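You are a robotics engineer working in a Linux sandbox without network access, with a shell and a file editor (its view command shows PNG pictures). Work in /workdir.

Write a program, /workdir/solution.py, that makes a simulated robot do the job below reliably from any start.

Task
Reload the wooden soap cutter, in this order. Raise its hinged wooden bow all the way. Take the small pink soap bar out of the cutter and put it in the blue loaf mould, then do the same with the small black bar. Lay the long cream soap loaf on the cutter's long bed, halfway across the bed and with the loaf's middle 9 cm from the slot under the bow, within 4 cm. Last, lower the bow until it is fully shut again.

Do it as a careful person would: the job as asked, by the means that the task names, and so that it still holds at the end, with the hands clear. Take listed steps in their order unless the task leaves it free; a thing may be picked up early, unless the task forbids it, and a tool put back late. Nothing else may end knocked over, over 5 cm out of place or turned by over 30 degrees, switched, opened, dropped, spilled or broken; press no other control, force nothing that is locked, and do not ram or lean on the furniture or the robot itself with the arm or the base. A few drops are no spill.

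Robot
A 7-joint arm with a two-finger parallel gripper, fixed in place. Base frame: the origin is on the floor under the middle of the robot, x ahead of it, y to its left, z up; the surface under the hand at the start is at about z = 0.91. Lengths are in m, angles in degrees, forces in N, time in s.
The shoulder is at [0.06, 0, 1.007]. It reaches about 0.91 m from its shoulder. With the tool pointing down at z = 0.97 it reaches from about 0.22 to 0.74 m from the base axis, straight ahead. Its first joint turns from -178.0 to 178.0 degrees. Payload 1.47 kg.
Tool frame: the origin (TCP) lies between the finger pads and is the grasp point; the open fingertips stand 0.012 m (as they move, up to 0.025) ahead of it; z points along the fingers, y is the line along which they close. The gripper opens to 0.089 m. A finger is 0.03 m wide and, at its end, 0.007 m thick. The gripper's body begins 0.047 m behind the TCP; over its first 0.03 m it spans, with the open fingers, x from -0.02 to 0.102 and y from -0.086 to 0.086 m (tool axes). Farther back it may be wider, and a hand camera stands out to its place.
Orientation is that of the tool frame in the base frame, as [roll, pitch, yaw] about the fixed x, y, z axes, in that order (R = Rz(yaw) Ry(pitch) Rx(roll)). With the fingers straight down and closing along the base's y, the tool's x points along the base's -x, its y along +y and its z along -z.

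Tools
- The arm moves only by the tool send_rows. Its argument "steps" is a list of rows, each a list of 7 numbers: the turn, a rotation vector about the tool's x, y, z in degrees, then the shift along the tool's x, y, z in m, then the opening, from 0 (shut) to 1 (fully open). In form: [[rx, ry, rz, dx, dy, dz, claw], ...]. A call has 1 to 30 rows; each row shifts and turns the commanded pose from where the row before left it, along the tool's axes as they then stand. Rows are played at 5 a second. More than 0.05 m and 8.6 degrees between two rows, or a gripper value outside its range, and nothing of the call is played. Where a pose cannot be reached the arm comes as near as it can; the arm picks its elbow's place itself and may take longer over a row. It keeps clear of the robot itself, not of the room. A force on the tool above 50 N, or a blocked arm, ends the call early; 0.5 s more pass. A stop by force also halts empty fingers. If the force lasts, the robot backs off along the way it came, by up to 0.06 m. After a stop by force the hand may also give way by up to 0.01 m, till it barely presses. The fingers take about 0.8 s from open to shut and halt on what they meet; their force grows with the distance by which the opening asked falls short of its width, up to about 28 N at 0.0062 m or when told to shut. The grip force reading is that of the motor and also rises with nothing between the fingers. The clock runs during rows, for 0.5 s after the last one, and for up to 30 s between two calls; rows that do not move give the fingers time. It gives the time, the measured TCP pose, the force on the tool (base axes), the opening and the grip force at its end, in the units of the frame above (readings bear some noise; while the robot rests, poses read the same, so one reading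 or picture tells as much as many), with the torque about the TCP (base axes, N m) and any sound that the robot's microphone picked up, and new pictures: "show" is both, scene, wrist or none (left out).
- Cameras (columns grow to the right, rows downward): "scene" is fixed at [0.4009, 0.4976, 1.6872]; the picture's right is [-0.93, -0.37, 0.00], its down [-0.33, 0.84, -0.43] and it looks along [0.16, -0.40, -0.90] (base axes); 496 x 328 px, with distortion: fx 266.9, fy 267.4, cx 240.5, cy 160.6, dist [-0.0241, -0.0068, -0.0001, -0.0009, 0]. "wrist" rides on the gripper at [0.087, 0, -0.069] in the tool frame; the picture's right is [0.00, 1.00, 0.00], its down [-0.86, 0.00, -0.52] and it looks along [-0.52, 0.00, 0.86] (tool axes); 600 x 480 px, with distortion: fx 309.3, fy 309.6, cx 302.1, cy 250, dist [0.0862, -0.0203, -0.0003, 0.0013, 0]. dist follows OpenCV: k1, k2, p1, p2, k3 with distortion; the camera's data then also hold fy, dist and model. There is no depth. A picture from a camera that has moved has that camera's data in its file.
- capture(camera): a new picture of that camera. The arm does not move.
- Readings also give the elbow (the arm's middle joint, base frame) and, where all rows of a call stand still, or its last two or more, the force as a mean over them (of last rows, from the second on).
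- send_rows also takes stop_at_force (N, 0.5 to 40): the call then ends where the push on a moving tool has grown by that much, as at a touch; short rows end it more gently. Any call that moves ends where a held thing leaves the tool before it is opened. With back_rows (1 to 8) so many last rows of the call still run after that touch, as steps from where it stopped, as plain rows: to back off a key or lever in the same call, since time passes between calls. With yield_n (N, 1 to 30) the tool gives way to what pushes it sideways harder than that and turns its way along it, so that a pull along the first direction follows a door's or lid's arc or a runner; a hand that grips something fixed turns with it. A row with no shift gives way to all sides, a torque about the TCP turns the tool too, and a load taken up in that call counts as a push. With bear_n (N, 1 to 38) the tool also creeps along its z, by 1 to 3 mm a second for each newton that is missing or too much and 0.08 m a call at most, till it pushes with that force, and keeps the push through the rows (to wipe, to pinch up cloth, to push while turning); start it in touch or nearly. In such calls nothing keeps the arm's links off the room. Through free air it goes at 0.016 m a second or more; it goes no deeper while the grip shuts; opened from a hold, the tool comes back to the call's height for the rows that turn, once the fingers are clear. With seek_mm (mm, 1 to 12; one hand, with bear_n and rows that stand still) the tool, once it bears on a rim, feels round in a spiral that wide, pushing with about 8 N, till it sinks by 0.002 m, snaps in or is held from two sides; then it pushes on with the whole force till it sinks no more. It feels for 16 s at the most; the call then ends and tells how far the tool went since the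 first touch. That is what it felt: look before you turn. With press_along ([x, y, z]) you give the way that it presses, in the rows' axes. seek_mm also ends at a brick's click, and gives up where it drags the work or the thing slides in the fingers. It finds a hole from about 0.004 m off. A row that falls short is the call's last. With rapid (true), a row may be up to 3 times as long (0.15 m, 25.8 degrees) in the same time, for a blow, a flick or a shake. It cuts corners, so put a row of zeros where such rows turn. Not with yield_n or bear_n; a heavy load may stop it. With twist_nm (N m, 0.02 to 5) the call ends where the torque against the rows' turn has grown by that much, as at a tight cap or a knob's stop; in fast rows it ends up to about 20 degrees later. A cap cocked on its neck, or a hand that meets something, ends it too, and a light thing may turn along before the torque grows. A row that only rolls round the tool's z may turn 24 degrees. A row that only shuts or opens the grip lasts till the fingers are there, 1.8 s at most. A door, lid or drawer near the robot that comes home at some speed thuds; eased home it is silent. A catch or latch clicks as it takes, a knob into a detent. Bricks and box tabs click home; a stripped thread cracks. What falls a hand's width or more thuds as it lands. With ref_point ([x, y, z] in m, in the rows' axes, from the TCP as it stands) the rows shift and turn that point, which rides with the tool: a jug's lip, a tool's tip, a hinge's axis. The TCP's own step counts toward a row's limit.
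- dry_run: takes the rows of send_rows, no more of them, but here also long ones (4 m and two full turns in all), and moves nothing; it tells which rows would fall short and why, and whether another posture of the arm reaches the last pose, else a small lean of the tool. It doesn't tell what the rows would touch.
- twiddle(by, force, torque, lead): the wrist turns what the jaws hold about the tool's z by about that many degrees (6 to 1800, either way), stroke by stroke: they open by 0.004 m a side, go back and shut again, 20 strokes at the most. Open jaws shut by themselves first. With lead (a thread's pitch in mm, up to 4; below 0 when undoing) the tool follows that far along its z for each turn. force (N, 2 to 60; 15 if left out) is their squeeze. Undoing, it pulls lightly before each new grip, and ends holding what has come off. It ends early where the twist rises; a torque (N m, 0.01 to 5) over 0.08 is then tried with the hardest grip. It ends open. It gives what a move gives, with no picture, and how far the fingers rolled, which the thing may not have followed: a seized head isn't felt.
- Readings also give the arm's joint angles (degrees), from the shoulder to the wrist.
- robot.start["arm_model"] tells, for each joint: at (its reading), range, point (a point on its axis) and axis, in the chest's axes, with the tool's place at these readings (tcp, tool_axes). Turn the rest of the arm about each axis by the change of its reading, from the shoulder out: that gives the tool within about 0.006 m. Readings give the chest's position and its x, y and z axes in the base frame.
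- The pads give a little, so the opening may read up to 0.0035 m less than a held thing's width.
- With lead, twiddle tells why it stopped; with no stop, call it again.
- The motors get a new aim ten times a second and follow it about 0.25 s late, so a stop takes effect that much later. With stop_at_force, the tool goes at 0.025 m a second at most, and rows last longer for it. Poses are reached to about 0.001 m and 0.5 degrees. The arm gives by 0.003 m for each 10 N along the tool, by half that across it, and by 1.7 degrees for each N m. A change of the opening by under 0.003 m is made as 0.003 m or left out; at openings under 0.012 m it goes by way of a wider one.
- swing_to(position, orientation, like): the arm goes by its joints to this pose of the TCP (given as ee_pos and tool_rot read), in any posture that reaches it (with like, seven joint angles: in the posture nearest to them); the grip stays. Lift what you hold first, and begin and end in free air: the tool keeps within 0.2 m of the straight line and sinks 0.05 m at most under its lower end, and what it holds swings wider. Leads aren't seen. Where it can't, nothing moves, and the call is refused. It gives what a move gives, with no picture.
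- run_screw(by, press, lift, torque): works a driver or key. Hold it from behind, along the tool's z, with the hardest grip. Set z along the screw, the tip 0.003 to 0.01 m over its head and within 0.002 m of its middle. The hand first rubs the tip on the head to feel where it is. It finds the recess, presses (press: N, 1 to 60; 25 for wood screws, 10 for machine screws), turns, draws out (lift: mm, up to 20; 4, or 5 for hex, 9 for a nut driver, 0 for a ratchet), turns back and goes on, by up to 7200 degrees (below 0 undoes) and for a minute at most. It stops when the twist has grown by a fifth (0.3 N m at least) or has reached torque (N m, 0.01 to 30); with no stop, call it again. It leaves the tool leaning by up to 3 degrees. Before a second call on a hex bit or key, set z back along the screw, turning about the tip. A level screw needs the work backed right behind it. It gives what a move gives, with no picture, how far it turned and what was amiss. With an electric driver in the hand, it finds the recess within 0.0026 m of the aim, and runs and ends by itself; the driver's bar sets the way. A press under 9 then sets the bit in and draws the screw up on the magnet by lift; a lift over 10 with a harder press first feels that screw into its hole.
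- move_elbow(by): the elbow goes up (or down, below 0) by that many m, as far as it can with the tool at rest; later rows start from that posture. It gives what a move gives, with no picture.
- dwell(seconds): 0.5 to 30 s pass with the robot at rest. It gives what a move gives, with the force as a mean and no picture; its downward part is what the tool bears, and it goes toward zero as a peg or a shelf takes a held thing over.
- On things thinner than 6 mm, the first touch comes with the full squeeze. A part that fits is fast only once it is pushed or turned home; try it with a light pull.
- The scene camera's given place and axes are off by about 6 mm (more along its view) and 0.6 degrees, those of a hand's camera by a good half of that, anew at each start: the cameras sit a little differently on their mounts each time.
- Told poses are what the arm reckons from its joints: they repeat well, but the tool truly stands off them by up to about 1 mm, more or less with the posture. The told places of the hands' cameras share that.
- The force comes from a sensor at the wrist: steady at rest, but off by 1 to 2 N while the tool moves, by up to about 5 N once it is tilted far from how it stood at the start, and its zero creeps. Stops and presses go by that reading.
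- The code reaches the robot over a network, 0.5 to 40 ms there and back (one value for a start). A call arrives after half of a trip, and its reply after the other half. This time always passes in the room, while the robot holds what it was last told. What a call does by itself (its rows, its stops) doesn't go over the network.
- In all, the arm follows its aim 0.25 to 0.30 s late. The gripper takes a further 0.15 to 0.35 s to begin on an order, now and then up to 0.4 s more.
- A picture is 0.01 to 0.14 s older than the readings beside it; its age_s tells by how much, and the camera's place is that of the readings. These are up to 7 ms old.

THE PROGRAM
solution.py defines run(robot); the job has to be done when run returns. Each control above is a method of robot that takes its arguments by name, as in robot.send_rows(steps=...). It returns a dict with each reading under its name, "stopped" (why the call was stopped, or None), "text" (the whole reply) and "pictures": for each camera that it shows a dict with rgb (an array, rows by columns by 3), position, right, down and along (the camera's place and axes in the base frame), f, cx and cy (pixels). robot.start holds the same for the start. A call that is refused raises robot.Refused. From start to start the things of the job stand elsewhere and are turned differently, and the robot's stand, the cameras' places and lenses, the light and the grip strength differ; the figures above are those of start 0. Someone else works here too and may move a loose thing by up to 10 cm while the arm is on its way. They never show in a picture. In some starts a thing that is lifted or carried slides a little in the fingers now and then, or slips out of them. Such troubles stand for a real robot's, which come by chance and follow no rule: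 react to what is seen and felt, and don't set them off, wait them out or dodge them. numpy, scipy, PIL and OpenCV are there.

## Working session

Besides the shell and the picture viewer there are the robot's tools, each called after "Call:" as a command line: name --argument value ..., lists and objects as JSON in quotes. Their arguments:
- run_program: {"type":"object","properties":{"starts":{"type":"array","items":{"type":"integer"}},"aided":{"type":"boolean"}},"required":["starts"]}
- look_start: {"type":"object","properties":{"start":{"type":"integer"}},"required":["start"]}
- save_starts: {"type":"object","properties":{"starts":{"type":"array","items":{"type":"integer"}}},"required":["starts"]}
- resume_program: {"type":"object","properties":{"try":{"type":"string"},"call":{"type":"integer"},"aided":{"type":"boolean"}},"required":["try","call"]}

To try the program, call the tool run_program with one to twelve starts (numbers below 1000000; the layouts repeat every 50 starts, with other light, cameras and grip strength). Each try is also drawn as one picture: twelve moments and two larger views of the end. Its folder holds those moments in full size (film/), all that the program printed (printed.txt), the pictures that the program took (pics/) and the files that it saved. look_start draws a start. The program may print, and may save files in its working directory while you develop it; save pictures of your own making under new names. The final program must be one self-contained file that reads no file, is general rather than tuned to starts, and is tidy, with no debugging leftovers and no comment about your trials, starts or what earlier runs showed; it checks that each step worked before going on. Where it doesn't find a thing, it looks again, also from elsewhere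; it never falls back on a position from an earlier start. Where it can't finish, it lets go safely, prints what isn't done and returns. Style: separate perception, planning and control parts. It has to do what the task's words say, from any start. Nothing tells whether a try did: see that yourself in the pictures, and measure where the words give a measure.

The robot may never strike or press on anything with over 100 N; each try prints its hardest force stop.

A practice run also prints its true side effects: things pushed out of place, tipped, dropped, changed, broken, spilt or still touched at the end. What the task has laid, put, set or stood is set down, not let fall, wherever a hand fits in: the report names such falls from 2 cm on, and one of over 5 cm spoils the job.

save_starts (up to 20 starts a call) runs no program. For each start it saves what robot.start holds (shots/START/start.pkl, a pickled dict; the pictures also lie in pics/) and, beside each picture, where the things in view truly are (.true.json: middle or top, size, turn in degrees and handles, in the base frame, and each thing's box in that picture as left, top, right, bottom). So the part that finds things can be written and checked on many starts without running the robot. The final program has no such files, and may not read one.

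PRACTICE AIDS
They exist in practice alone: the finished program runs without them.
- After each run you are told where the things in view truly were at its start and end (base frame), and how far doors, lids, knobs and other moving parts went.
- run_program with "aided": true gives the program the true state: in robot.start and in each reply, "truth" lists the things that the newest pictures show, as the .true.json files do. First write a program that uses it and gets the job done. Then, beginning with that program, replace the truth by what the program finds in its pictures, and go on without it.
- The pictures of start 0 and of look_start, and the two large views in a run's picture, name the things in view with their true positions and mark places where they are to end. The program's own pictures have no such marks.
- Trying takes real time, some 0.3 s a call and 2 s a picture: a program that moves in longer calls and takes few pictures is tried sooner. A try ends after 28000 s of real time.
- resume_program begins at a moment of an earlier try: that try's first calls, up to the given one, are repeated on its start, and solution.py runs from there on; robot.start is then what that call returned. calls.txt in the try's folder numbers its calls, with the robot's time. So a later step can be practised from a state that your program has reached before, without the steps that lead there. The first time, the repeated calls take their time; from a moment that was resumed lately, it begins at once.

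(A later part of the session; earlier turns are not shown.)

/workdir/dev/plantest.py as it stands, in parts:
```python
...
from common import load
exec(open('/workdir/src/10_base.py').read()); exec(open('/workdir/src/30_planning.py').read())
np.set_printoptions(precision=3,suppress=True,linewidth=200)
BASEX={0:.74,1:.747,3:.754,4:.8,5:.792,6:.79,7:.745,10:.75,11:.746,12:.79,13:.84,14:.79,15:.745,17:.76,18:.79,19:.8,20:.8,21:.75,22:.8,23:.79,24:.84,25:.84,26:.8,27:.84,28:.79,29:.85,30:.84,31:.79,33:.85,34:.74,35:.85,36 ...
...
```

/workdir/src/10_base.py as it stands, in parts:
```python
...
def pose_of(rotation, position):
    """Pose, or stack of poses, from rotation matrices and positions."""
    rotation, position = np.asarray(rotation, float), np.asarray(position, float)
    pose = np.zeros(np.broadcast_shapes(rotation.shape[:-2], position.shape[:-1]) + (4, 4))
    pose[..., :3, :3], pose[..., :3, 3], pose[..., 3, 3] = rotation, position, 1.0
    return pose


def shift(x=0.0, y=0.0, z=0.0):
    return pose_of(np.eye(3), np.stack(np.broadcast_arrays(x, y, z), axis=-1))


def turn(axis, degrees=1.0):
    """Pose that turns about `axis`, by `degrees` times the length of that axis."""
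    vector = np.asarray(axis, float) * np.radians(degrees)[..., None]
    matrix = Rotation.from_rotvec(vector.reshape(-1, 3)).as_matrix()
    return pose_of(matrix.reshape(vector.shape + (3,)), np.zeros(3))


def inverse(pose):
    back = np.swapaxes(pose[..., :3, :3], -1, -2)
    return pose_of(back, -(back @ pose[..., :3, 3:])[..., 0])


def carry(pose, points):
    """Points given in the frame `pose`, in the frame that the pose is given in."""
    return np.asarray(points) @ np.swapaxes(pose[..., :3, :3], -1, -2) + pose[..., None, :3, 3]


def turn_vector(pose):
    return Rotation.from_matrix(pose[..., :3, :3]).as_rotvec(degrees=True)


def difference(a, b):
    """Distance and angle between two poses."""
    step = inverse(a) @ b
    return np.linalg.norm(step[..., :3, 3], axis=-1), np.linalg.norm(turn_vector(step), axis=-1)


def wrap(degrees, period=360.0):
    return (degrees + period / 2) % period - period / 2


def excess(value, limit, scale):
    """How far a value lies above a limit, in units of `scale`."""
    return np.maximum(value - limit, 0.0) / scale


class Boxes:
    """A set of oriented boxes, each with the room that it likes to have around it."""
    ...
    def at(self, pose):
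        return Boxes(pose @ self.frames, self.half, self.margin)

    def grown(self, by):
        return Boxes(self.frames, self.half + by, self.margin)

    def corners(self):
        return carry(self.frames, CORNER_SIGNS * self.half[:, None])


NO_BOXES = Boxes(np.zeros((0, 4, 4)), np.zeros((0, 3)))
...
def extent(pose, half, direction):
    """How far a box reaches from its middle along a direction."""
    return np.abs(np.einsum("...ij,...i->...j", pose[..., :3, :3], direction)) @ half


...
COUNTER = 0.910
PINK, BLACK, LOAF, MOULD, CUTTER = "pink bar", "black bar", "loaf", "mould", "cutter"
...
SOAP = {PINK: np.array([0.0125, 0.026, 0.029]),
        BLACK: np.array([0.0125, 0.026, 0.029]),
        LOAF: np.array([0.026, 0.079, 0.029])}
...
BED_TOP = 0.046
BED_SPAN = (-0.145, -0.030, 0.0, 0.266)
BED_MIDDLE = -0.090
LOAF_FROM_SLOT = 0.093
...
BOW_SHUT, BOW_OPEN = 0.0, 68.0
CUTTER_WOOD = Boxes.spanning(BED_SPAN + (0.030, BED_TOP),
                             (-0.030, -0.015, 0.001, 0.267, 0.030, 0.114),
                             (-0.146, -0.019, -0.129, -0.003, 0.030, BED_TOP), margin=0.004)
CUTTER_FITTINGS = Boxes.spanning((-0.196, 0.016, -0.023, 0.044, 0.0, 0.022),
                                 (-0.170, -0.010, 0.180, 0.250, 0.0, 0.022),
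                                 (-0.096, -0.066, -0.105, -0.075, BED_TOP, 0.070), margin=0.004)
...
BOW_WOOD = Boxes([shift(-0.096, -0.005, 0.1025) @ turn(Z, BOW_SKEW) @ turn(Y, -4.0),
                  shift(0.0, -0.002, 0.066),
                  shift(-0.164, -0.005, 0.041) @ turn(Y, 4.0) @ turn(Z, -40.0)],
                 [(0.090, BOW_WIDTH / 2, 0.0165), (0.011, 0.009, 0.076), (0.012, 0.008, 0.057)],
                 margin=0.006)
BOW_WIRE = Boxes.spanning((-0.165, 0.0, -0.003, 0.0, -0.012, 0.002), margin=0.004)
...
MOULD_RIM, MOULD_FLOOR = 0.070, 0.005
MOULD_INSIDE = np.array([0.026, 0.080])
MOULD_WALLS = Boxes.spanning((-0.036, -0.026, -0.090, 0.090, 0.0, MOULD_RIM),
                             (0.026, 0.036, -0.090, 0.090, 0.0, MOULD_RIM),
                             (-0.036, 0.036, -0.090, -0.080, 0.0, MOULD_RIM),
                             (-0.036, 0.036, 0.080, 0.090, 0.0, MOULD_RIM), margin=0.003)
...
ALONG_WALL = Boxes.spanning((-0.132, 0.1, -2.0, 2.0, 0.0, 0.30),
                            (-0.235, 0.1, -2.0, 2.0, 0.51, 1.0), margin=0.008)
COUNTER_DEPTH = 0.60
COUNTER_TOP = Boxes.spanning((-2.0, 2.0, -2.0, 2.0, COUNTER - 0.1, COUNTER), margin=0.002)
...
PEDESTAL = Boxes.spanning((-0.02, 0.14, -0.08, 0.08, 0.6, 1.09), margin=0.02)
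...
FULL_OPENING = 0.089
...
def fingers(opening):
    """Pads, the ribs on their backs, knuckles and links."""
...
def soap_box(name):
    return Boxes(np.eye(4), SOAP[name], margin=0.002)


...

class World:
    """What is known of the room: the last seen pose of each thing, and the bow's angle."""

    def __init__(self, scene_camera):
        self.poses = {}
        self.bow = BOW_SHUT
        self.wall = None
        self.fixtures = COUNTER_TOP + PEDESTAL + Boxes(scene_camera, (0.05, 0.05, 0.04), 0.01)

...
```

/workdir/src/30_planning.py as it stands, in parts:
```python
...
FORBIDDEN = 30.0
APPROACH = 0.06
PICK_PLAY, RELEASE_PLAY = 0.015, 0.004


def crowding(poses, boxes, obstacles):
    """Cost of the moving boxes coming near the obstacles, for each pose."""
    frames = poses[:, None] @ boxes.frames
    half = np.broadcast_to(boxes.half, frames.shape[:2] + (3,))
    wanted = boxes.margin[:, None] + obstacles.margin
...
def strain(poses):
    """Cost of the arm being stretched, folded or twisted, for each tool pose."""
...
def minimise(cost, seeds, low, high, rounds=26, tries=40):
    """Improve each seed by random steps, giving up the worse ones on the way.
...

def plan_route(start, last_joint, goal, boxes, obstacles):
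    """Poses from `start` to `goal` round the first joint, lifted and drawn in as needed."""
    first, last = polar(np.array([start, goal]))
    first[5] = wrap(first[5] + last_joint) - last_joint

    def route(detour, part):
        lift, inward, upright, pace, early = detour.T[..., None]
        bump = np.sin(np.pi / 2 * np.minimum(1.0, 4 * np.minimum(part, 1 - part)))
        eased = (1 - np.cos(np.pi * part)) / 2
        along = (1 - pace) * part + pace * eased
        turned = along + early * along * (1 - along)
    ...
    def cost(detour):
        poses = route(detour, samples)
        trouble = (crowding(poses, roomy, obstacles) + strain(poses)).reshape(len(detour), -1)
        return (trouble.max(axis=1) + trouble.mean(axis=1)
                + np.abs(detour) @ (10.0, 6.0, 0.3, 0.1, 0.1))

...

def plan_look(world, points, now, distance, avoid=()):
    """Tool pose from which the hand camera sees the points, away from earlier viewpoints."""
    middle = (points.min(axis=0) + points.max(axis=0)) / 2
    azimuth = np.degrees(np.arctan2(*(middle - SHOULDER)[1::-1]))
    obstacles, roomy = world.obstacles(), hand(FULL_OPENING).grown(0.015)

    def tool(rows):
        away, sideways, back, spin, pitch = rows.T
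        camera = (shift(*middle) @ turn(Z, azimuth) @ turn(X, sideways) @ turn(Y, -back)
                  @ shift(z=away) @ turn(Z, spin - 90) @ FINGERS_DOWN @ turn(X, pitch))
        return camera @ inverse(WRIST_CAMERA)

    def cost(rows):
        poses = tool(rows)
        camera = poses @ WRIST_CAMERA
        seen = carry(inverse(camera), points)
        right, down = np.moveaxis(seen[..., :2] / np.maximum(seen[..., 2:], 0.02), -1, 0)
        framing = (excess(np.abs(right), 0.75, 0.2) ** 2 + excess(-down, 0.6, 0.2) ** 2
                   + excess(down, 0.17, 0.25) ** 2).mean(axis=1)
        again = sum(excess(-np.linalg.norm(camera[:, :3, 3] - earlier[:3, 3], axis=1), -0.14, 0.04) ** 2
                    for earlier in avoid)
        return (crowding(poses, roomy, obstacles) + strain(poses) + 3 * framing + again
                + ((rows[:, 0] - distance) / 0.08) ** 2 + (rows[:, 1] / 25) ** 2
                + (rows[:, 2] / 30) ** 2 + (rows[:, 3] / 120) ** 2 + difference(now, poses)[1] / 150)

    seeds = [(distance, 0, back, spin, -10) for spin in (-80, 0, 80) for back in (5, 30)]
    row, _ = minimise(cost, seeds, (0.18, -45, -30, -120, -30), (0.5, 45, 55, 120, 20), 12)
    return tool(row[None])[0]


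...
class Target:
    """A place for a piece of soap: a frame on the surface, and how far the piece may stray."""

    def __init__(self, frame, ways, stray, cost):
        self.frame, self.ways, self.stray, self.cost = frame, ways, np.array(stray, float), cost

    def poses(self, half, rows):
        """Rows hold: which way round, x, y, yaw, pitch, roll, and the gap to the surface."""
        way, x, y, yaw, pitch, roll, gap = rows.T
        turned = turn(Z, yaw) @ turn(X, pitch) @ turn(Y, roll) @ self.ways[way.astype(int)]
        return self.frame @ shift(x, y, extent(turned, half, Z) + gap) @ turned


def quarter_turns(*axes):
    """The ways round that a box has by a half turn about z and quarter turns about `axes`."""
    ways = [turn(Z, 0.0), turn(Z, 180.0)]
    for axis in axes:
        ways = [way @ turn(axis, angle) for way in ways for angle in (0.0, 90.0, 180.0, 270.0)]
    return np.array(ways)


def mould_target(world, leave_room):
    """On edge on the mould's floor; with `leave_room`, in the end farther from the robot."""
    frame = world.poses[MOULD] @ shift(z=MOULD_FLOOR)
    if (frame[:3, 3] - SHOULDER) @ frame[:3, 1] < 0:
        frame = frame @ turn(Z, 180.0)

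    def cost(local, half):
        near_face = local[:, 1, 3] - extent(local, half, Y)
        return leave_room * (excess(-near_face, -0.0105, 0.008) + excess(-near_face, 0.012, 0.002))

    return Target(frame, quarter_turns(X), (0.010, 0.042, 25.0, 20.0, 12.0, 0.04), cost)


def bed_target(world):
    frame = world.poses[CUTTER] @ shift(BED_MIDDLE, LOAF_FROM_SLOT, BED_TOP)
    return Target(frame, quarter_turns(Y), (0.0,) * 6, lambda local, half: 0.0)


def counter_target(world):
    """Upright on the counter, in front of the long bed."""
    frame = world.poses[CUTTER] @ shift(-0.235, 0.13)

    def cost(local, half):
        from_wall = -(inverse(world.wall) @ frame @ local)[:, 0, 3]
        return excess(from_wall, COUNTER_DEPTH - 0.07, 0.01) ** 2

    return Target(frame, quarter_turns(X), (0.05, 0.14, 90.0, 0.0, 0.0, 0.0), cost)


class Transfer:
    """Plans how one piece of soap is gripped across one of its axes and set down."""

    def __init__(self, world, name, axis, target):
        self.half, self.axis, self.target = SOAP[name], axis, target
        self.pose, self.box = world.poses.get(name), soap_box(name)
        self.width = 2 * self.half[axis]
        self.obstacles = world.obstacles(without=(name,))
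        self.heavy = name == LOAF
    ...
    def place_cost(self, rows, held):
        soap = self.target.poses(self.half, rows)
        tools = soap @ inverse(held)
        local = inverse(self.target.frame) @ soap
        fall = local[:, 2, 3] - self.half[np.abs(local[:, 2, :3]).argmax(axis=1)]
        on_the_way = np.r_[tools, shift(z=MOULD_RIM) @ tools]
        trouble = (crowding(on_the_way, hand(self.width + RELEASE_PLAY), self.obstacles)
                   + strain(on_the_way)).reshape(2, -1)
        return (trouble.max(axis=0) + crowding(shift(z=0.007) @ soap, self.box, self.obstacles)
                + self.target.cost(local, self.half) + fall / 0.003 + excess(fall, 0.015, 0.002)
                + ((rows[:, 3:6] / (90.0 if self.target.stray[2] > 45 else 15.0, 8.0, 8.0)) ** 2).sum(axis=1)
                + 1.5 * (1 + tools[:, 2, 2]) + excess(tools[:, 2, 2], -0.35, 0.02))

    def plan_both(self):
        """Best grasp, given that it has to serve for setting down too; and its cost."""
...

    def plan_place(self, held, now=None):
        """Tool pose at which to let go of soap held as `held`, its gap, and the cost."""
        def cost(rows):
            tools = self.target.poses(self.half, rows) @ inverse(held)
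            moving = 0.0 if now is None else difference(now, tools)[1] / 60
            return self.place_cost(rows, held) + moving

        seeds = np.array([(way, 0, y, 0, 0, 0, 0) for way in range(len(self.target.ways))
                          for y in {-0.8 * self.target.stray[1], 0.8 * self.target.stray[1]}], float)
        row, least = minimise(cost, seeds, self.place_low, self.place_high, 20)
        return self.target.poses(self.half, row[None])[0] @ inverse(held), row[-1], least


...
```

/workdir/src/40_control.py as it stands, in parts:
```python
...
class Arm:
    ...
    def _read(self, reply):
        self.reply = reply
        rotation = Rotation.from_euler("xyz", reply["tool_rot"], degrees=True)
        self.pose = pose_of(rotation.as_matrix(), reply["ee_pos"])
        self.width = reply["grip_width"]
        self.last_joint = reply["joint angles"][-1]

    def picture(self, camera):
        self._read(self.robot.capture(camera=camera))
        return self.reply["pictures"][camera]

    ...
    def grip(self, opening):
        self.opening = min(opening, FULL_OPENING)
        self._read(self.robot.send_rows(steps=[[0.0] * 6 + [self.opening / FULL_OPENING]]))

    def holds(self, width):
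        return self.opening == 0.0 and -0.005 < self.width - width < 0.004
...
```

```bash
cd /workdir; python3 - <<'EOF'
import re
p='src/10_base.py'; s=open(p).read()
s=s[:s.index('class World:')]+'''def holder_of(name):
    return CUTTER if name == LOAF else MOULD


def laid_flat(pose):
    """The pose, turned by the least that stands one of its axes upright."""
    axis = pose[:3, np.abs(pose[2, :3]).argmax()]
    axis = axis * np.sign(axis[2])
    about = np.cross(axis, Z) / max(np.hypot(*axis[:2]), 1e-9)
    return pose_of((turn(about, np.degrees(np.arccos(min(axis[2], 1.0)))) @ pose)[:3, :3], pose[:3, 3])


class Load:
    """A piece of soap in the fingers: the axis it is gripped across, and its pose in the tool frame."""

    def __init__(self, name, axis, held):
        self.name, self.axis, self.held = name, axis, held
        self.width = 2 * SOAP[name][axis]


class World:
    """What is known of the room: the last seen pose of each thing, and the bow's angle."""

    def __init__(self, scene_camera):
        self.poses = {}
        self.bow = BOW_SHUT
        self.wall = None
        self.load = None
        self.fixtures = COUNTER_TOP + PEDESTAL + Boxes(scene_camera, (0.05, 0.05, 0.04), 0.01)

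    def move(self, name, pose):
        """Note a new pose; soap that lies in or on the thing goes with it."""
        if name in self.poses:
            for rider in SOAP.keys() & self.poses.keys():
                if self.support(self.poses[rider][:3, 3])[0] == name:
                    self.poses[rider] = pose @ inverse(self.poses[name]) @ self.poses[rider]
        self.poses[name] = pose

    def take(self, name, axis, tool):
        self.load = Load(name, axis, inverse(tool) @ self.poses.pop(name))

    def let_go(self, tool):
        load, self.load = self.load, None
        self.poses[load.name] = self.resting(load.name, tool @ load.held)

    def resting(self, name, pose):
        """Where soap at this pose comes to lie."""
        pose = laid_flat(pose)
        pose[2, 3] = self.support(pose[:3, 3])[1] + extent(pose, SOAP[name], Z)
        return pose

    def bow_frame(self):
        return bow_frame(self.poses[CUTTER], self.bow)

    def boxes(self, name):
        pose = self.poses[name]
        if name == CUTTER:
            return (CUTTER_WOOD + CUTTER_FITTINGS).at(pose) + (BOW_WOOD + BOW_WIRE).at(self.bow_frame())
        return (MOULD_WALLS if name == MOULD else soap_box(name)).at(pose)

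    def things(self, without=()):
        return sum((self.boxes(name) for name in self.poses if name not in without), NO_BOXES)

    def room(self):
        return self.fixtures + (NO_BOXES if self.wall is None else ALONG_WALL.at(self.wall))

    def obstacles(self, without=()):
        return self.room() + self.things(without)

    def hand(self, opening):
        """The hand with its load, in the tool frame."""
        return hand(opening) + (soap_box(self.load.name).at(self.load.held) if self.load else NO_BOXES)

    def local(self, name, point):
        return carry(inverse(self.poses[name]), [point])[0]

    def support(self, point):
        """The thing under a point, if any, and the height of its surface."""
        if CUTTER in self.poses:
            x, y, _ = self.local(CUTTER, point)
            if BED_SPAN[0] < x < BED_SPAN[1] and -0.13 < y < BED_SPAN[3]:
                return CUTTER, COUNTER + BED_TOP
        if MOULD in self.poses and np.all(np.abs(self.local(MOULD, point)[:2]) < MOULD_INSIDE):
            return MOULD, COUNTER + MOULD_FLOOR
        return None, COUNTER

    def in_place(self, name):
        if name not in self.poses:
            return False
        soap = inverse(self.poses[holder_of(name)]) @ self.poses[name]
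        x, y, z = soap[:3, 3]
        if name != LOAF:
            return self.support(self.poses[name][:3, 3])[0] == MOULD and z < MOULD_RIM - 0.015
        return (abs(x - BED_MIDDLE) < 0.012 and abs(y - LOAF_FROM_SLOT) < 0.025
                and y - extent(soap, SOAP[LOAF], Y) > 0.003
                and abs(z - extent(soap, SOAP[LOAF], Z) - BED_TOP) < 0.008
                and abs(soap[1, 1]) > np.cos(np.radians(8.0)))
'''
open(p,'w').write(s)

p='src/30_planning.py'; s=open(p).read()
s=s.replace('''APPROACH = 0.06
PICK_PLAY, RELEASE_PLAY = 0.015, 0.004
''','''APPROACH = 0.06
PICK_PLAY, RELEASE_PLAY = 0.015, 0.004


def has_moved(expected, found, limit=0.015):
    distance, angle = difference(expected, found)
    return distance > limit or angle > 8.0
''')
s=s.replace('''def plan_route(start, last_joint, goal, boxes, obstacles):
    """Poses from `start` to `goal` round the first joint, lifted and drawn in as needed."""
''','''def off_the_counter(world, poses):
    return excess(-(inverse(world.wall) @ poses)[:, 0, 3], COUNTER_DEPTH - 0.07, 0.02) ** 2


def plan_route(world, start, last_joint, opening, goal):
    """Poses from `start` to `goal` round the first joint, lifted and drawn in as needed."""
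    boxes, obstacles = world.hand(opening), world.obstacles()
''')
s=s.replace('''        trouble = (crowding(poses, roomy, obstacles) + strain(poses)).reshape(len(detour), -1)
        return''','''        trouble = crowding(poses, roomy, obstacles) + strain(poses)
        if world.load:
            trouble += np.minimum(off_the_counter(world, poses), 3.0)
        trouble = trouble.reshape(len(detour), -1)
        return''')
s=s.replace('''def plan_look(world, points, now, distance, avoid=()):
    """Tool pose from which the hand camera sees the points, away from earlier viewpoints."""
''','''def plan_way_out(world, now, opening):
    """Pose a short way back along the fingers, or straight up, whichever is freer."""
    ways = [[now @ shift(z=-part * APPROACH) for part in (0.3, 0.6, 1.0)],
            [shift(z=part * max(COUNTER + 0.16 - now[2, 3], 0.03)) @ now for part in (0.3, 0.6, 1.0)]]
    costs = [(crowding(way, world.hand(opening), world.obstacles()) + strain(way)).sum()
             for way in np.array(ways)]
    return ways[int(costs[1] < costs[0] + 1.0)][-1]


def plan_look(world, name, now, avoid):
    """Tool pose from which the hand camera sees a thing, away from earlier viewpoints."""
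    points = world.boxes(name).corners().reshape(-1, 3)
    distance = (0.32 if name == CUTTER else 0.25) + 0.05 * min(len(avoid), 2)
''')
s=s.replace("obstacles, roomy = world.obstacles(), hand(FULL_OPENING).grown(0.015)","obstacles, roomy = world.obstacles(), world.hand(FULL_OPENING).grown(0.015)")
s=s.replace('''    def __init__(self, frame, ways, stray, cost):
        self.frame, self.ways, self.stray, self.cost = frame, ways, np.array(stray, float), cost
''','''    def __init__(self, frame, ways, stray, hover, cost=lambda local, half: 0.0):
        self.frame, self.ways, self.stray = frame, ways, np.array(stray, float)
        self.hover, self.cost = hover, cost
''')
s=s.replace("(0.010, 0.042, 25.0, 20.0, 12.0, 0.04), cost)","(0.010, 0.042, 25.0, 20.0, 12.0, 0.04), MOULD_RIM + 0.012, cost)")
s=s.replace("(0.0,) * 6, lambda local, half: 0.0)","(0.0,) * 6, 0.04)")
s=s.replace('''    frame = world.poses[CUTTER] @ shift(-0.235, 0.13)

    def cost(local, half):
        from_wall = -(inverse(world.wall) @ frame @ local)[:, 0, 3]
        return excess(from_wall, COUNTER_DEPTH - 0.07, 0.01) ** 2

    return Target(frame, quarter_turns(X), (0.05, 0.14, 90.0, 0.0, 0.0, 0.0), cost)
''','''    frame = world.poses[CUTTER] @ shift(-0.235, 0.13)
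    return Target(frame, quarter_turns(Y if name == LOAF else X), (0.05, 0.14, 90.0, 0.0, 0.0, 0.0), 0.04,
                  lambda local, half: 4 * off_the_counter(world, frame @ local))


def final_target(world, name):
    return bed_target(world) if name == LOAF else mould_target(world, leave_room=name == PINK)


class Place:
    """Where the tool lets go of its load, and how it gets there."""

    def __init__(self, row, tool, hover, opening, cost):
        self.row, self.tool, self.gap, self.opening, self.cost = row, tool, row[-1], opening, cost
        self.hover = shift(z=hover - self.gap) @ tool
        self.parked = False
''').replace('def counter_target(world):','def counter_target(world, name):')
s=s.replace("on_the_way = np.r_[tools, shift(z=MOULD_RIM) @ tools]","on_the_way = np.r_[tools, shift(z=self.target.hover - rows[:, 6]) @ tools]")
s=s[:s.index('    def plan_place(')]+'''    def plan_place(self, held, now, earlier=None):
        """Best place for soap held as `held`; close to an earlier plan if there is one."""
        def cost(rows):
            tools = self.target.poses(self.half, rows) @ inverse(held)
            return self.place_cost(rows, held) + difference(now, tools)[1] / (10 if earlier else 60)

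        seeds = [earlier.row] if earlier else [
            (way, 0, y, 0, 0, 0, 0) for way in range(len(self.target.ways))
            for y in {-0.8 * self.target.stray[1], 0.8 * self.target.stray[1]}]
        row, least = minimise(cost, seeds, self.place_low, self.place_high, 20)
        tool = self.target.poses(self.half, row[None])[0] @ inverse(held)
        rising = shift(z=np.linspace(0, self.target.hover - row[-1], 4)) @ tool
        opening = min(self.width + np.linspace(RELEASE_PLAY, PICK_PLAY, 6),
                      key=lambda width: crowding(rising, fingers(width), self.obstacles).max() - 30 * width)
        return Place(row, tool, self.target.hover, opening, least)


def plan_pick(world, name):
    """The axis to grip a piece of soap across, the grasp, and the cost.

    If no grasp serves for the final place, one is chosen for standing it on the counter.
    """
    axes = [axis for axis in range(3) if abs(world.poses[name][2, axis]) < 0.7
            and 2 * SOAP[name][axis] < FULL_OPENING - PICK_PLAY]
    for target in (final_target(world, name), counter_target(world, name)):
        best = min([(axis,) + Transfer(world, name, axis, target).plan_both() for axis in axes],
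                   key=lambda plan: plan[2], default=(None, None, np.inf))
        if best[2] < FORBIDDEN:
            break
    return best


def plan_set_down(world, now, earlier=None, park=False):
    """The final place of the load or, if this grip cannot get it there, one on the counter."""
    load = world.load
    if not park and not (earlier and earlier.parked):
        transfer = Transfer(world, load.name, load.axis, final_target(world, load.name))
        place = transfer.plan_place(load.held, now, earlier)
        if place.cost < FORBIDDEN:
            return place
        if earlier:
            return plan_set_down(world, now)
    transfer = Transfer(world, load.name, load.axis, counter_target(world, load.name))
    place = transfer.plan_place(load.held, now, earlier)
    place.parked = True
    return place
'''
open(p,'w').write(s)
EOF
cat > dev/harness.py <<'EOF'

# ---- development harness (not part of the solution) ----
import pickle as _pickle, time as _time, traceback as _tb
np.set_printoptions(precision=4, suppress=True, linewidth=220)
_NAMES = {PINK: 'pink clay soap bar', BLACK: 'charcoal soap bar', LOAF: 'oat soap loaf', MOULD: 'silicone loaf mould'}
_TRUTH, _LOG, _CALLS = {}, [], [0]


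def _true_pose(name, T, guess=None):
    if name == CUTTER:
        b = T.get('cutter bow')
        if b is None: return None
        ax = b['axis']
        return shift(*b['pivot'][:2], COUNTER) @ turn(Z, np.degrees(np.arctan2(-ax[0], ax[1])))
    t = T.get(_NAMES[name])
    if t is None: return None
    if name == MOULD: return shift(*t['centre'][:2], COUNTER) @ turn(Z, t['yaw'] + 90)
    if t.get('tilt', 0) > 45 and guess is not None:
        return pose_of(guess[:3, :3], t['centre'])
    return shift(*t['centre']) @ turn(Z, t['yaw'] + (90 if name == LOAF else 0))


class _Spy:
    def __init__(self, robot):
        self._r, self.start, self.Refused = robot, robot.start, robot.Refused
        self._note(robot.start)
    def _note(self, r):
        self.last = r
        now = {t['name']: t for t in r.get('truth', [])}
        for k, t in now.items():
            o = _TRUTH.get(k)
            if o and 'centre' in t and k != 'lid' and 'moves' not in t and np.linalg.norm(np.subtract(o['centre'], t['centre'])) > 0.012 and not (_JOB and _JOB[0].world.load and _NAMES[_JOB[0].world.load.name] == k):
                print('      TRUTH moved', k, o['centre'], o.get('yaw'), '->', t)
        _TRUTH.update(now)
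    def __getattr__(self, k):
        def call(**kw):
            r = getattr(self._r, k)(**kw); _CALLS[0] += 1; self._note(r)
            if k != 'capture':
                extra = [l for l in r['text'].split('\n') if not l.startswith(('t:', 'ee_pos', 'tool_rot', 'wrist_force', 'ft_torque', 'grip_', 'joint', 'elbow', 'chest', 'truth'))]
                import inspect as _i
                who = '<'.join(f.function for f in _i.stack()[2:5])
                print(f"  {_CALLS[0]} t{r['t']} {who} n{len(kw.get('steps', []))} p{r['ee_pos']} F{r['wrist_force']} w{r['grip_width']} q{[round(x) for x in r['joint angles']]}", ' '.join(extra)[:150])
            return r
        return call


_JOB = []
if _MODE == 'truth':
    class Eyes:
        def __init__(self, world): self.world = world
        def observe(self, picture, camera, tool, width, wanted):
            w = self.world; T = {t['name']: t for t in _SPY[0].last['truth']}; found = set()
            if w.wall is None and 'cutter bow' in _TRUTH:
                c = _true_pose(CUTTER, _TRUTH); yaw = round(np.degrees(np.arctan2(c[1, 0], c[0, 0])) / 45) * 45
                for k in ('distilled water bottle', 'olive oil bottle', 'sunflower oil bottle'):
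                    if k in _TRUTH:
                        w.wall = turn(Z, yaw) @ shift((turn(Z, -yaw)[:3, :3] @ _TRUTH[k]['centre'])[0] + 0.09, 0, COUNTER); break
            for name in (CUTTER, MOULD, LOAF, PINK, BLACK):
                if w.load and w.load.name == name:
                    if _NAMES[name] in T:
                        new = carry(inverse(tool), [T[_NAMES[name]]['centre']])[0]
                        print('      in hand', name, w.load.held[:3, 3], '->', new, T[_NAMES[name]]['tilt'])
                        w.load.held = pose_of(w.load.held[:3, :3], new)
                    continue
                p = _true_pose(name, T, w.poses.get(name))
                if p is not None:
                    w.poses[name] = p; found.add(name)
                    if name == CUTTER: w.bow = T['cutter bow']['now']
            return found

_observe = Eyes.observe
def _logged(self, picture, camera, tool, width, wanted):
    w = self.world
    snap = lambda: dict(poses={k: v.copy() for k, v in w.poses.items()}, bow=w.bow, wall=w.wall, load=w.load and (w.load.name, w.load.axis, w.load.held.copy()))
    before = snap(); t0 = _time.process_time()
    found = _observe(self, picture, camera, tool, width, wanted)
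    T = {t['name']: t for t in _SPY[0].last.get('truth', [])}
    import inspect as _i
    who = _i.stack()[2].function
    pic = dict(picture); pic['png'] = cv2.imencode('.png', np.asarray(pic.pop('rgb'), np.uint8)[:, :, ::-1])[1]
    _LOG.append(dict(call=_CALLS[0], who=who, picture=pic, camera=camera, tool=tool, width=width, wanted=wanted, before=before, after=snap(), found=set(found), truth=T, all_truth=dict(_TRUTH)))
    out = ''
    for name in sorted(found):
        if name in w.poses:
            p = w.poses[name]; q = _true_pose(name, T, p)
            if q is None or _MODE == 'truth': out += f' {name}({p[0,3]:.3f},{p[1,3]:.3f},{p[2,3]:.3f})'
            else: out += f" {name}[{' '.join(f'{1000*x:.0f}' for x in p[:3,3]-q[:3,3])} {wrap(turn_vector(p @ inverse(q))[2], 180):.0f}d]"
    if w.load and _MODE != 'truth' and _NAMES[w.load.name] in T: out += f" held err {np.round(1000*((tool @ w.load.held)[:3,3]-T[_NAMES[w.load.name]]['centre']))}"
    print(f"    {_CALLS[0]} see {camera} in {who} want {wanted}:{out} bow {w.bow:.1f}/{T.get('cutter bow', {}).get('now')} cpu {_time.process_time()-t0:.1f}")
    return found
Eyes.observe = _logged

def _traced(name, show):
    f = globals()[name]
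    def g(*a, **k):
        t0 = _time.process_time(); r = f(*a, **k); print(f'    {name}: {show(r)} cpu {_time.process_time()-t0:.1f}'); return r
    globals()[name] = g
_tilt = lambda p: f'tilt {np.degrees(np.arccos(-p[2,2])):.0f}'
_traced('plan_pick', lambda r: f'axis {r[0]} cost {r[2]:.1f} ' + (_tilt(r[1]) if r[1] is not None else ''))
_traced('plan_set_down', lambda r: f'row {r.row} cost {r.cost:.1f} {_tilt(r.tool)} z {r.tool[2,3]:.4f} open {r.opening:.4f} parked {r.parked}')
_traced('plan_stroke', lambda r: f'cost {r[1]:.1f}')
_traced('plan_route', lambda r: f'rows {len(r[0])} cost {r[1]:.1f}')
_init = Job.__init__
def _job_init(self, robot): _init(self, robot); _JOB[:] = [self]
Job.__init__ = _job_init
_run, _SPY = run, []
def run(robot):
    _SPY[:] = [_Spy(robot)]
    try: _run(_SPY[0])
    except Exception: print(_tb.format_exc())
    _pickle.dump(_LOG, open('log.pkl', 'wb'))
EOF
cat > dev/build.py <<'EOF'
"""build.py final | eyes | truth"""
import sys,glob
mode=sys.argv[1]
s=''.join(('\n' if i else '')+open(f).read() for i,f in enumerate(sorted(glob.glob('/workdir/src/*.py'))))
if mode!='final': s+=f'\n_MODE = {mode!r}\n'+open('/workdir/dev/harness.py').read()
open('/workdir/solution.py','w').write(s); compile(s,'solution.py','exec'); print(mode,len(s.splitlines()),'lines')
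EOF
python3 dev/build.py truth
```

```text
truth 1112 lines
```

Call:
run_program --starts '[0,2]' --aided true

```text
start 0: the program ran to its end; ended at 0 s after 1 calls; force stops 0; side effects: none; picture: runs/007_start0/film.png
truly, at the start (base frame, m): cutter bow middle [0.499, -0.015, 1.029], turned to -0.0 degrees (shut 0.0, open 68.0); pink clay soap bar middle [0.484, 0.042, 0.985], turned 180.0 degrees; silicone loaf mould middle [0.579, 0.395, 0.945], turned -27.0 degrees; charcoal soap bar middle [0.484, 0.122, 0.985], turned 180.0 degrees; oat soap loaf middle [0.364, 0.355, 0.939], turned -118.0 degrees; soap cutter bed top [0.484, 0.042, 0.956], turned -90.0 degrees; wooden soap cutter middle [0.495, 0.058, 0.968], turned -90.0 degrees
truly, at the end (base frame, m): cutter bow middle [0.499, -0.015, 1.029], turned to -0.0 degrees (shut 0.0, open 68.0); pink clay soap bar middle [0.484, 0.042, 0.985], turned 180.0 degrees; silicone loaf mould middle [0.579, 0.395, 0.945], turned -27.0 degrees; charcoal soap bar middle [0.484, 0.122, 0.985], turned 180.0 degrees; oat soap loaf middle [0.364, 0.355, 0.939], turned -118.0 degrees; soap cutter bed top [0.484, 0.042, 0.956], turned -90.0 degrees; wooden soap cutter middle [0.495, 0.058, 0.968], turned -90.0 degrees
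truly, parts that move: cutter bow turns from 0 (shut) to 68 (open) degrees: -0 at the start, -0 to -0 on the way, -0 at the end
Traceback (most recent call last):
  File "solution.py", line 1110, in run
    try: _run(_SPY[0])
         ~~~~^^^^^^^^^
  File "solution.py", line 992, in run
    job.survey()
    ~~~~~~~~~~^^
  File "solution.py", line 814, in survey
    self.glance("scene")
    ~~~~~~~~~~~^^^^^^^^^
  File "solution.py", line 794, in glance
    picture = self.arm.picture(camera)
  File "solution.py", line 734, in picture
    self._read(self.robot.capture(camera=camera))
    ~~~~~~~~~~^^^^^^^^^^^^^^^^^^^^^^^^^^^^^^^^^^^
  File "solution.py", line 728, in _read
    rotation = Rotation.from_euler("xyz", reply["tool_rot"], degrees=True)
                                          ~~~~~^^^^^^^^^^^^
KeyError: 'tool_rot'

start 2: the program ran to its end; ended at 0 s after 1 calls; force stops 0; side effects: none; picture: runs/007_start2/film.png
truly, at the start (base frame, m): cutter bow middle [0.401, 0.317, 1.029], turned to -0.0 degrees (shut 0.0, open 68.0); pink clay soap bar middle [0.351, 0.347, 0.985], turned -135.0 degrees; silicone loaf mould middle [0.091, 0.674, 0.947], turned -42.0 degrees; charcoal soap bar middle [0.294, 0.403, 0.985], turned -135.0 degrees; oat soap loaf middle [0.027, 0.481, 0.939], turned -128.0 degrees; soap cutter bed top [0.351, 0.347, 0.956], turned -45.0 degrees
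truly, at the end (base frame, m): cutter bow middle [0.401, 0.317, 1.029], turned to -0.0 degrees (shut 0.0, open 68.0); pink clay soap bar middle [0.351, 0.347, 0.985], turned -135.0 degrees; silicone loaf mould middle [0.091, 0.674, 0.947], turned -42.0 degrees; charcoal soap bar middle [0.294, 0.403, 0.985], turned -135.0 degrees; oat soap loaf middle [0.027, 0.481, 0.939], turned -128.0 degrees; soap cutter bed top [0.351, 0.347, 0.956], turned -45.0 degrees
truly, parts that move: cutter bow turns from 0 (shut) to 68 (open) degrees: -0 at the start, -0 to -0 on the way, -0 at the end
Traceback (most recent call last):
  File "solution.py", line 1110, in run
    try: _run(_SPY[0])
         ~~~~^^^^^^^^^
  File "solution.py", line 992, in run
    job.survey()
    ~~~~~~~~~~^^
  File "solution.py", line 814, in survey
    self.glance("scene")
    ~~~~~~~~~~~^^^^^^^^^
  File "solution.py", line 794, in glance
    picture = self.arm.picture(camera)
  File "solution.py", line 734, in picture
    self._read(self.robot.capture(camera=camera))
    ~~~~~~~~~~^^^^^^^^^^^^^^^^^^^^^^^^^^^^^^^^^^^
  File "solution.py", line 728, in _read
    rotation = Rotation.from_euler("xyz", reply["tool_rot"], degrees=True)
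                                          ~~~~~^^^^^^^^^^^^
KeyError: 'tool_rot'
```

```bash
cd /workdir; python3 - <<'EOF'
p='src/40_control.py'; s=open(p).read()
s=s.replace('''    def picture(self, camera):
        self._read(self.robot.capture(camera=camera))
        return''','''    def _stand_still(self, **options):
        self._read(self.robot.send_rows(steps=[[0.0] * 6 + [self.opening / FULL_OPENING]], **options))

    def picture(self, camera):
        self._stand_still(show=camera)
        return''')
s=s.replace('''        self._read(self.robot.send_rows(steps=[[0.0] * 6 + [self.opening / FULL_OPENING]]))

    def holds''','''        self._stand_still()

    def holds''')
open(p,'w').write(s)
p='dev/harness.py'; s=open(p).read()
s=s.replace("if k != 'capture':","if 'show' not in kw:").replace("_i.stack()[2:5]","_i.stack()[2:5]")
open(p,'w').write(s)
EOF
python3 dev/build.py truth
```

```text
truth 1115 lines
```

Call:
run_program --starts '[0]' --aided true

```text
start 0: the program ran to its end; ended at 18 s after 9 calls; force stops 0; side effects: none; picture: runs/008_start0/film.png
truly, at the start (base frame, m): cutter bow middle [0.499, -0.015, 1.029], turned to -0.0 degrees (shut 0.0, open 68.0); pink clay soap bar middle [0.484, 0.042, 0.985], turned 180.0 degrees; silicone loaf mould middle [0.579, 0.395, 0.945], turned -27.0 degrees; charcoal soap bar middle [0.484, 0.122, 0.985], turned 180.0 degrees; oat soap loaf middle [0.364, 0.355, 0.939], turned -118.0 degrees; soap cutter bed top [0.484, 0.042, 0.956], turned -90.0 degrees; wooden soap cutter middle [0.495, 0.058, 0.968], turned -90.0 degrees
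truly, at the end (base frame, m): cutter bow middle [0.499, -0.015, 1.029], turned to -0.0 degrees (shut 0.0, open 68.0); pink clay soap bar middle [0.484, 0.042, 0.985], turned 180.0 degrees; silicone loaf mould middle [0.579, 0.395, 0.945], turned -27.0 degrees; charcoal soap bar middle [0.484, 0.122, 0.985], turned 180.0 degrees; oat soap loaf middle [0.364, 0.355, 0.939], turned -118.0 degrees; soap cutter bed top [0.484, 0.042, 0.956], turned -90.0 degrees; wooden soap cutter middle [0.495, 0.058, 0.968], turned -90.0 degrees; lid middle [0.75, 0.18, 1.177], turned -90.0 degrees; lid middle [0.75, 0.32, 1.191], turned -90.0 degrees
truly, parts that move: cutter bow turns from 0 (shut) to 68 (open) degrees: -0 at the start, -0 to -0 on the way, -0 at the end; wing nut turns from 0 (shut) to 360 (open) degrees: 0 at the start, 0 to 0 on the way, 0 at the end
    1 see scene in survey want None: black bar(0.484,0.122,0.985) cutter(0.584,-0.011,0.910) loaf(0.364,0.355,0.939) mould(0.579,0.395,0.910) pink bar(0.484,0.042,0.985) bow -0.0/-0.0 cpu 0.0
    2 see wrist in survey want None: black bar(0.484,0.122,0.985) cutter(0.584,-0.011,0.910) loaf(0.364,0.355,0.939) mould(0.579,0.395,0.910) pink bar(0.484,0.042,0.985) bow -0.0/-0.0 cpu 0.0
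    plan_route: rows 27 cost 0.1 cpu 0.0
  3 t7.5 travel<inspect<persist n27 p[0.3302, 0.1895, 1.2697] F[-0.9, 0.0, 0.0] w0.0889 q[11, -52, 10, 122, 19, 70, -16] 
    4 see wrist in inspect want cutter: black bar(0.484,0.122,0.985) cutter(0.584,-0.011,0.910) loaf(0.364,0.355,0.939) mould(0.579,0.395,0.910) pink bar(0.484,0.042,0.985) bow -0.0/-0.0 cpu 0.0
    plan_route: rows 9 cost 0.0 cpu 0.0
  5 t10.6 travel<inspect<persist n9 p[0.39, -0.0003, 1.2705] F[-0.6, -0.2, 0.5] w0.0889 q[-8, -50, 3, 123, 6, 68, -5] 
    6 see wrist in inspect want cutter: black bar(0.484,0.122,0.985) cutter(0.584,-0.011,0.910) loaf(0.364,0.355,0.939) mould(0.579,0.395,0.910) pink bar(0.484,0.042,0.985) bow -0.0/-0.0 cpu 0.0
    plan_route: rows 15 cost 0.0 cpu 0.0
  7 t14.9 travel<inspect<persist n15 p[0.1729, 0.3108, 1.269] F[-0.1, 0.2, -0.1] w0.0889 q[29, -54, 16, 121, 30, 75, -25] 
    8 see wrist in inspect want cutter: black bar(0.484,0.122,0.985) cutter(0.584,-0.011,0.910) loaf(0.364,0.355,0.939) mould(0.579,0.395,0.910) pink bar(0.484,0.042,0.985) bow -0.0/-0.0 cpu 0.0
Stopped, as the cutter is nowhere to be seen. Not done: raise the bow; put the pink bar in the mould; put the black bar in the mould; lay the loaf on the bed; shut the bow.
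    plan_route: rows 9 cost 0.0 cpu 0.0
  9 t18.0 travel<finish<run n9 p[0.3311, 0.1889, 1.2699] F[-0.4, -0.1, 0.0] w0.0889 q[12, -51, 9, 122, 18, 70, -15]
```

```bash
cd /workdir/dev; python3 - <<'EOF'
import plantest as P
from common import load
tab={}
for s in range(40):
    d,T=load(s); tab[tuple(T['cutter bow']['pivot'][:2])]=P.BASEX[s]
s=open('harness.py').read()
a=s.index("                for k in ('distilled"); b=s.index("            for name in (CUTTER, MOULD, LOAF, PINK, BLACK):\n                if w.load")
s=s[:a]+"                w.wall = turn(Z, yaw) @ shift(_BASEX[min(_BASEX, key=lambda k: np.hypot(*(k - c[:2, 3])))] + 0.09, 0, COUNTER)\n"+s[b:]
s=s.replace("_TRUTH, _LOG","_BASEX = "+repr(tab)+"\n_TRUTH, _LOG")
open('harness.py','w').write(s)
EOF
python3 build.py truth
```

```text
truth 1114 lines
```

Call:
run_program --starts '[0]' --aided true

```text
start 0: the program ran to its end; ended at 259 s after 133 calls; force stops 0; side effects: none; picture: runs/009_start0/film.png
truly, at the start (base frame, m): cutter bow middle [0.499, -0.015, 1.029], turned to -0.0 degrees (shut 0.0, open 68.0); pink clay soap bar middle [0.484, 0.042, 0.985], turned 180.0 degrees; silicone loaf mould middle [0.579, 0.395, 0.945], turned -27.0 degrees; charcoal soap bar middle [0.484, 0.122, 0.985], turned 180.0 degrees; oat soap loaf middle [0.364, 0.355, 0.939], turned -118.0 degrees; soap cutter bed top [0.484, 0.042, 0.956], turned -90.0 degrees; wooden soap cutter middle [0.495, 0.058, 0.968], turned -90.0 degrees
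truly, at the end (base frame, m): cutter bow middle [0.499, -0.014, 1.029], turned to -0.0 degrees (shut 0.0, open 68.0); pink clay soap bar middle [0.612, 0.382, 0.944], turned -116.0 degrees; silicone loaf mould middle [0.578, 0.395, 0.945], turned -27.0 degrees; charcoal soap bar middle [0.545, 0.408, 0.944], turned -117.0 degrees; oat soap loaf middle [0.494, 0.082, 0.985], turned -90.0 degrees; soap cutter bed top [0.484, 0.042, 0.956], turned -90.0 degrees; wooden soap cutter middle [0.495, 0.059, 0.968], turned -90.0 degrees; lid middle [0.75, 0.18, 1.177], turned -90.0 degrees; lid middle [0.75, 0.32, 1.191], turned -90.0 degrees
truly, parts that move: cutter bow turns from 0 (shut) to 68 (open) degrees: -0 at the start, -0 to 68 on the way, -0 at the end; wing nut turns from 0 (shut) to 360 (open) degrees: 0 at the start, 0 to 0 on the way, 0 at the end; tap lever turns from 0 (shut) to 40 (open) degrees: -0 at the start, -0 to -0 on the way, -0 at the end; tap spout turns from 0 (shut) to 60 (open) degrees: 0 at the start, 0 to 0 on the way, 0 at the end; dial turns from 0 (shut) to 355 (open) degrees: 0 at the start, 0 to 0 on the way, 0 at the end
0179 q[-9, -35, 4, 140, 12, 37, -13] 
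  119 t233.6 grip<stroke<turn_bow n1 p[0.4972, -0.0182, 1.1161] F[-0.4, 0.0, 0.4] w0.0447 q[-9, -35, 4, 140, 11, 38, -13] mean force: [-0.01, -0.08, -0.1]
  120 t235.2 slide<stroke<turn_bow n5 p[0.4603, -0.02, 1.1629] F[-0.5, -0.1, 0.4] w0.0447 q[-9, -42, 3, 136, 10, 48, -12] 
    plan_stroke: cost 0.0 cpu 0.2
  121 t236.1 grip<stroke<turn_bow n1 p[0.4605, -0.0199, 1.1628] F[-0.5, -0.1, 0.5] w0.0447 q[-9, -42, 3, 136, 10, 48, -12] mean force: [-0.5, -0.08, 0.47]
    plan_route: rows 6 cost 0.1 cpu 0.0
  122 t237.8 travel<stroke<turn_bow n6 p[0.4832, -0.0186, 1.1723] F[-0.2, 0.0, -0.1] w0.0447 q[-11, -20, 5, 107, 5, 78, -8] 
    123 see wrist in stroke want cutter: black bar(0.545,0.408,0.944) cutter(0.584,-0.011,0.910) loaf(0.494,0.082,0.985) mould(0.578,0.395,0.910) pink bar(0.612,0.382,0.944) bow 24.0/24.0 cpu 0.0
  124 t239.5 slide<reach_for<stroke n2 p[0.487, -0.0192, 1.1682] F[-0.2, 0.1, 0.1] w0.0447 q[-11, -19, 5, 107, 4, 78, -8] 
  125 t243.1 feel_towards<reach_for<stroke n14 p[0.5001, -0.0177, 1.1151] F[-0.7, 0.2, 0.2] w0.0447 q[-10, -18, 6, 115, 4, 69, -7] 
  126 t244.4 grip<reach_for<stroke n1 p[0.5001, -0.0175, 1.115] F[-0.5, -0.2, 0.3] w0.0179 q[-10, -18, 6, 115, 4, 69, -7] mean force: [-0.31, -0.12, 0.12]
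  127 t247.8 swing_bow<stroke<turn_bow n14 p[0.4492, -0.018, 1.0766] F[1.8, 1.9, 1.2] w0.0179 q[-9, -43, 4, 149, 11, 41, -13] 
  128 t251.0 swing_bow<stroke<turn_bow n22 p[0.4403, -0.0179, 1.0662] F[0.8, 0.4, 1.6] w0.0179 q[-8, -48, 4, 155, 12, 35, -14] stopped in row 13: the force on the tool changed by as much as was asked; the commanded pose now lies on the row's line, as far along as the tool got
  129 t252.1 grip<stroke<turn_bow n1 p[0.4403, -0.0179, 1.0661] F[-0.4, 0.0, 0.5] w0.0447 q[-8, -48, 4, 155, 12, 35, -14] mean force: [-0.22, 0.06, 0.85]
  130 t253.8 slide<stroke<turn_bow n6 p[0.4027, -0.02, 1.1127] F[-0.5, -0.1, 0.4] w0.0447 q[-9, -57, 2, 152, 11, 47, -14] 
    plan_route: rows 7 cost 0.0 cpu 0.0
  131 t255.8 travel<inspect<turn_bow n7 p[0.4329, 0.0594, 1.2196] F[-0.4, 0.2, 0.9] w0.0447 q[-11, -38, 14, 118, 8, 72, 1] 
    132 see wrist in inspect want cutter: black bar(0.545,0.408,0.944) cutter(0.584,-0.011,0.910) loaf(0.494,0.082,0.985) mould(0.578,0.395,0.910) pink bar(0.612,0.382,0.944) bow -0.0/-0.0 cpu 0.0
The cutter is reloaded.
    plan_route: rows 9 cost 0.0 cpu 0.0
  133 t258.9 travel<finish<run n9 p[0.3307, 0.189, 1.2708] F[-0.2, 0.1, 0.3] w0.0447 q[8, -52, 11, 122, 21, 71, -18]
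```

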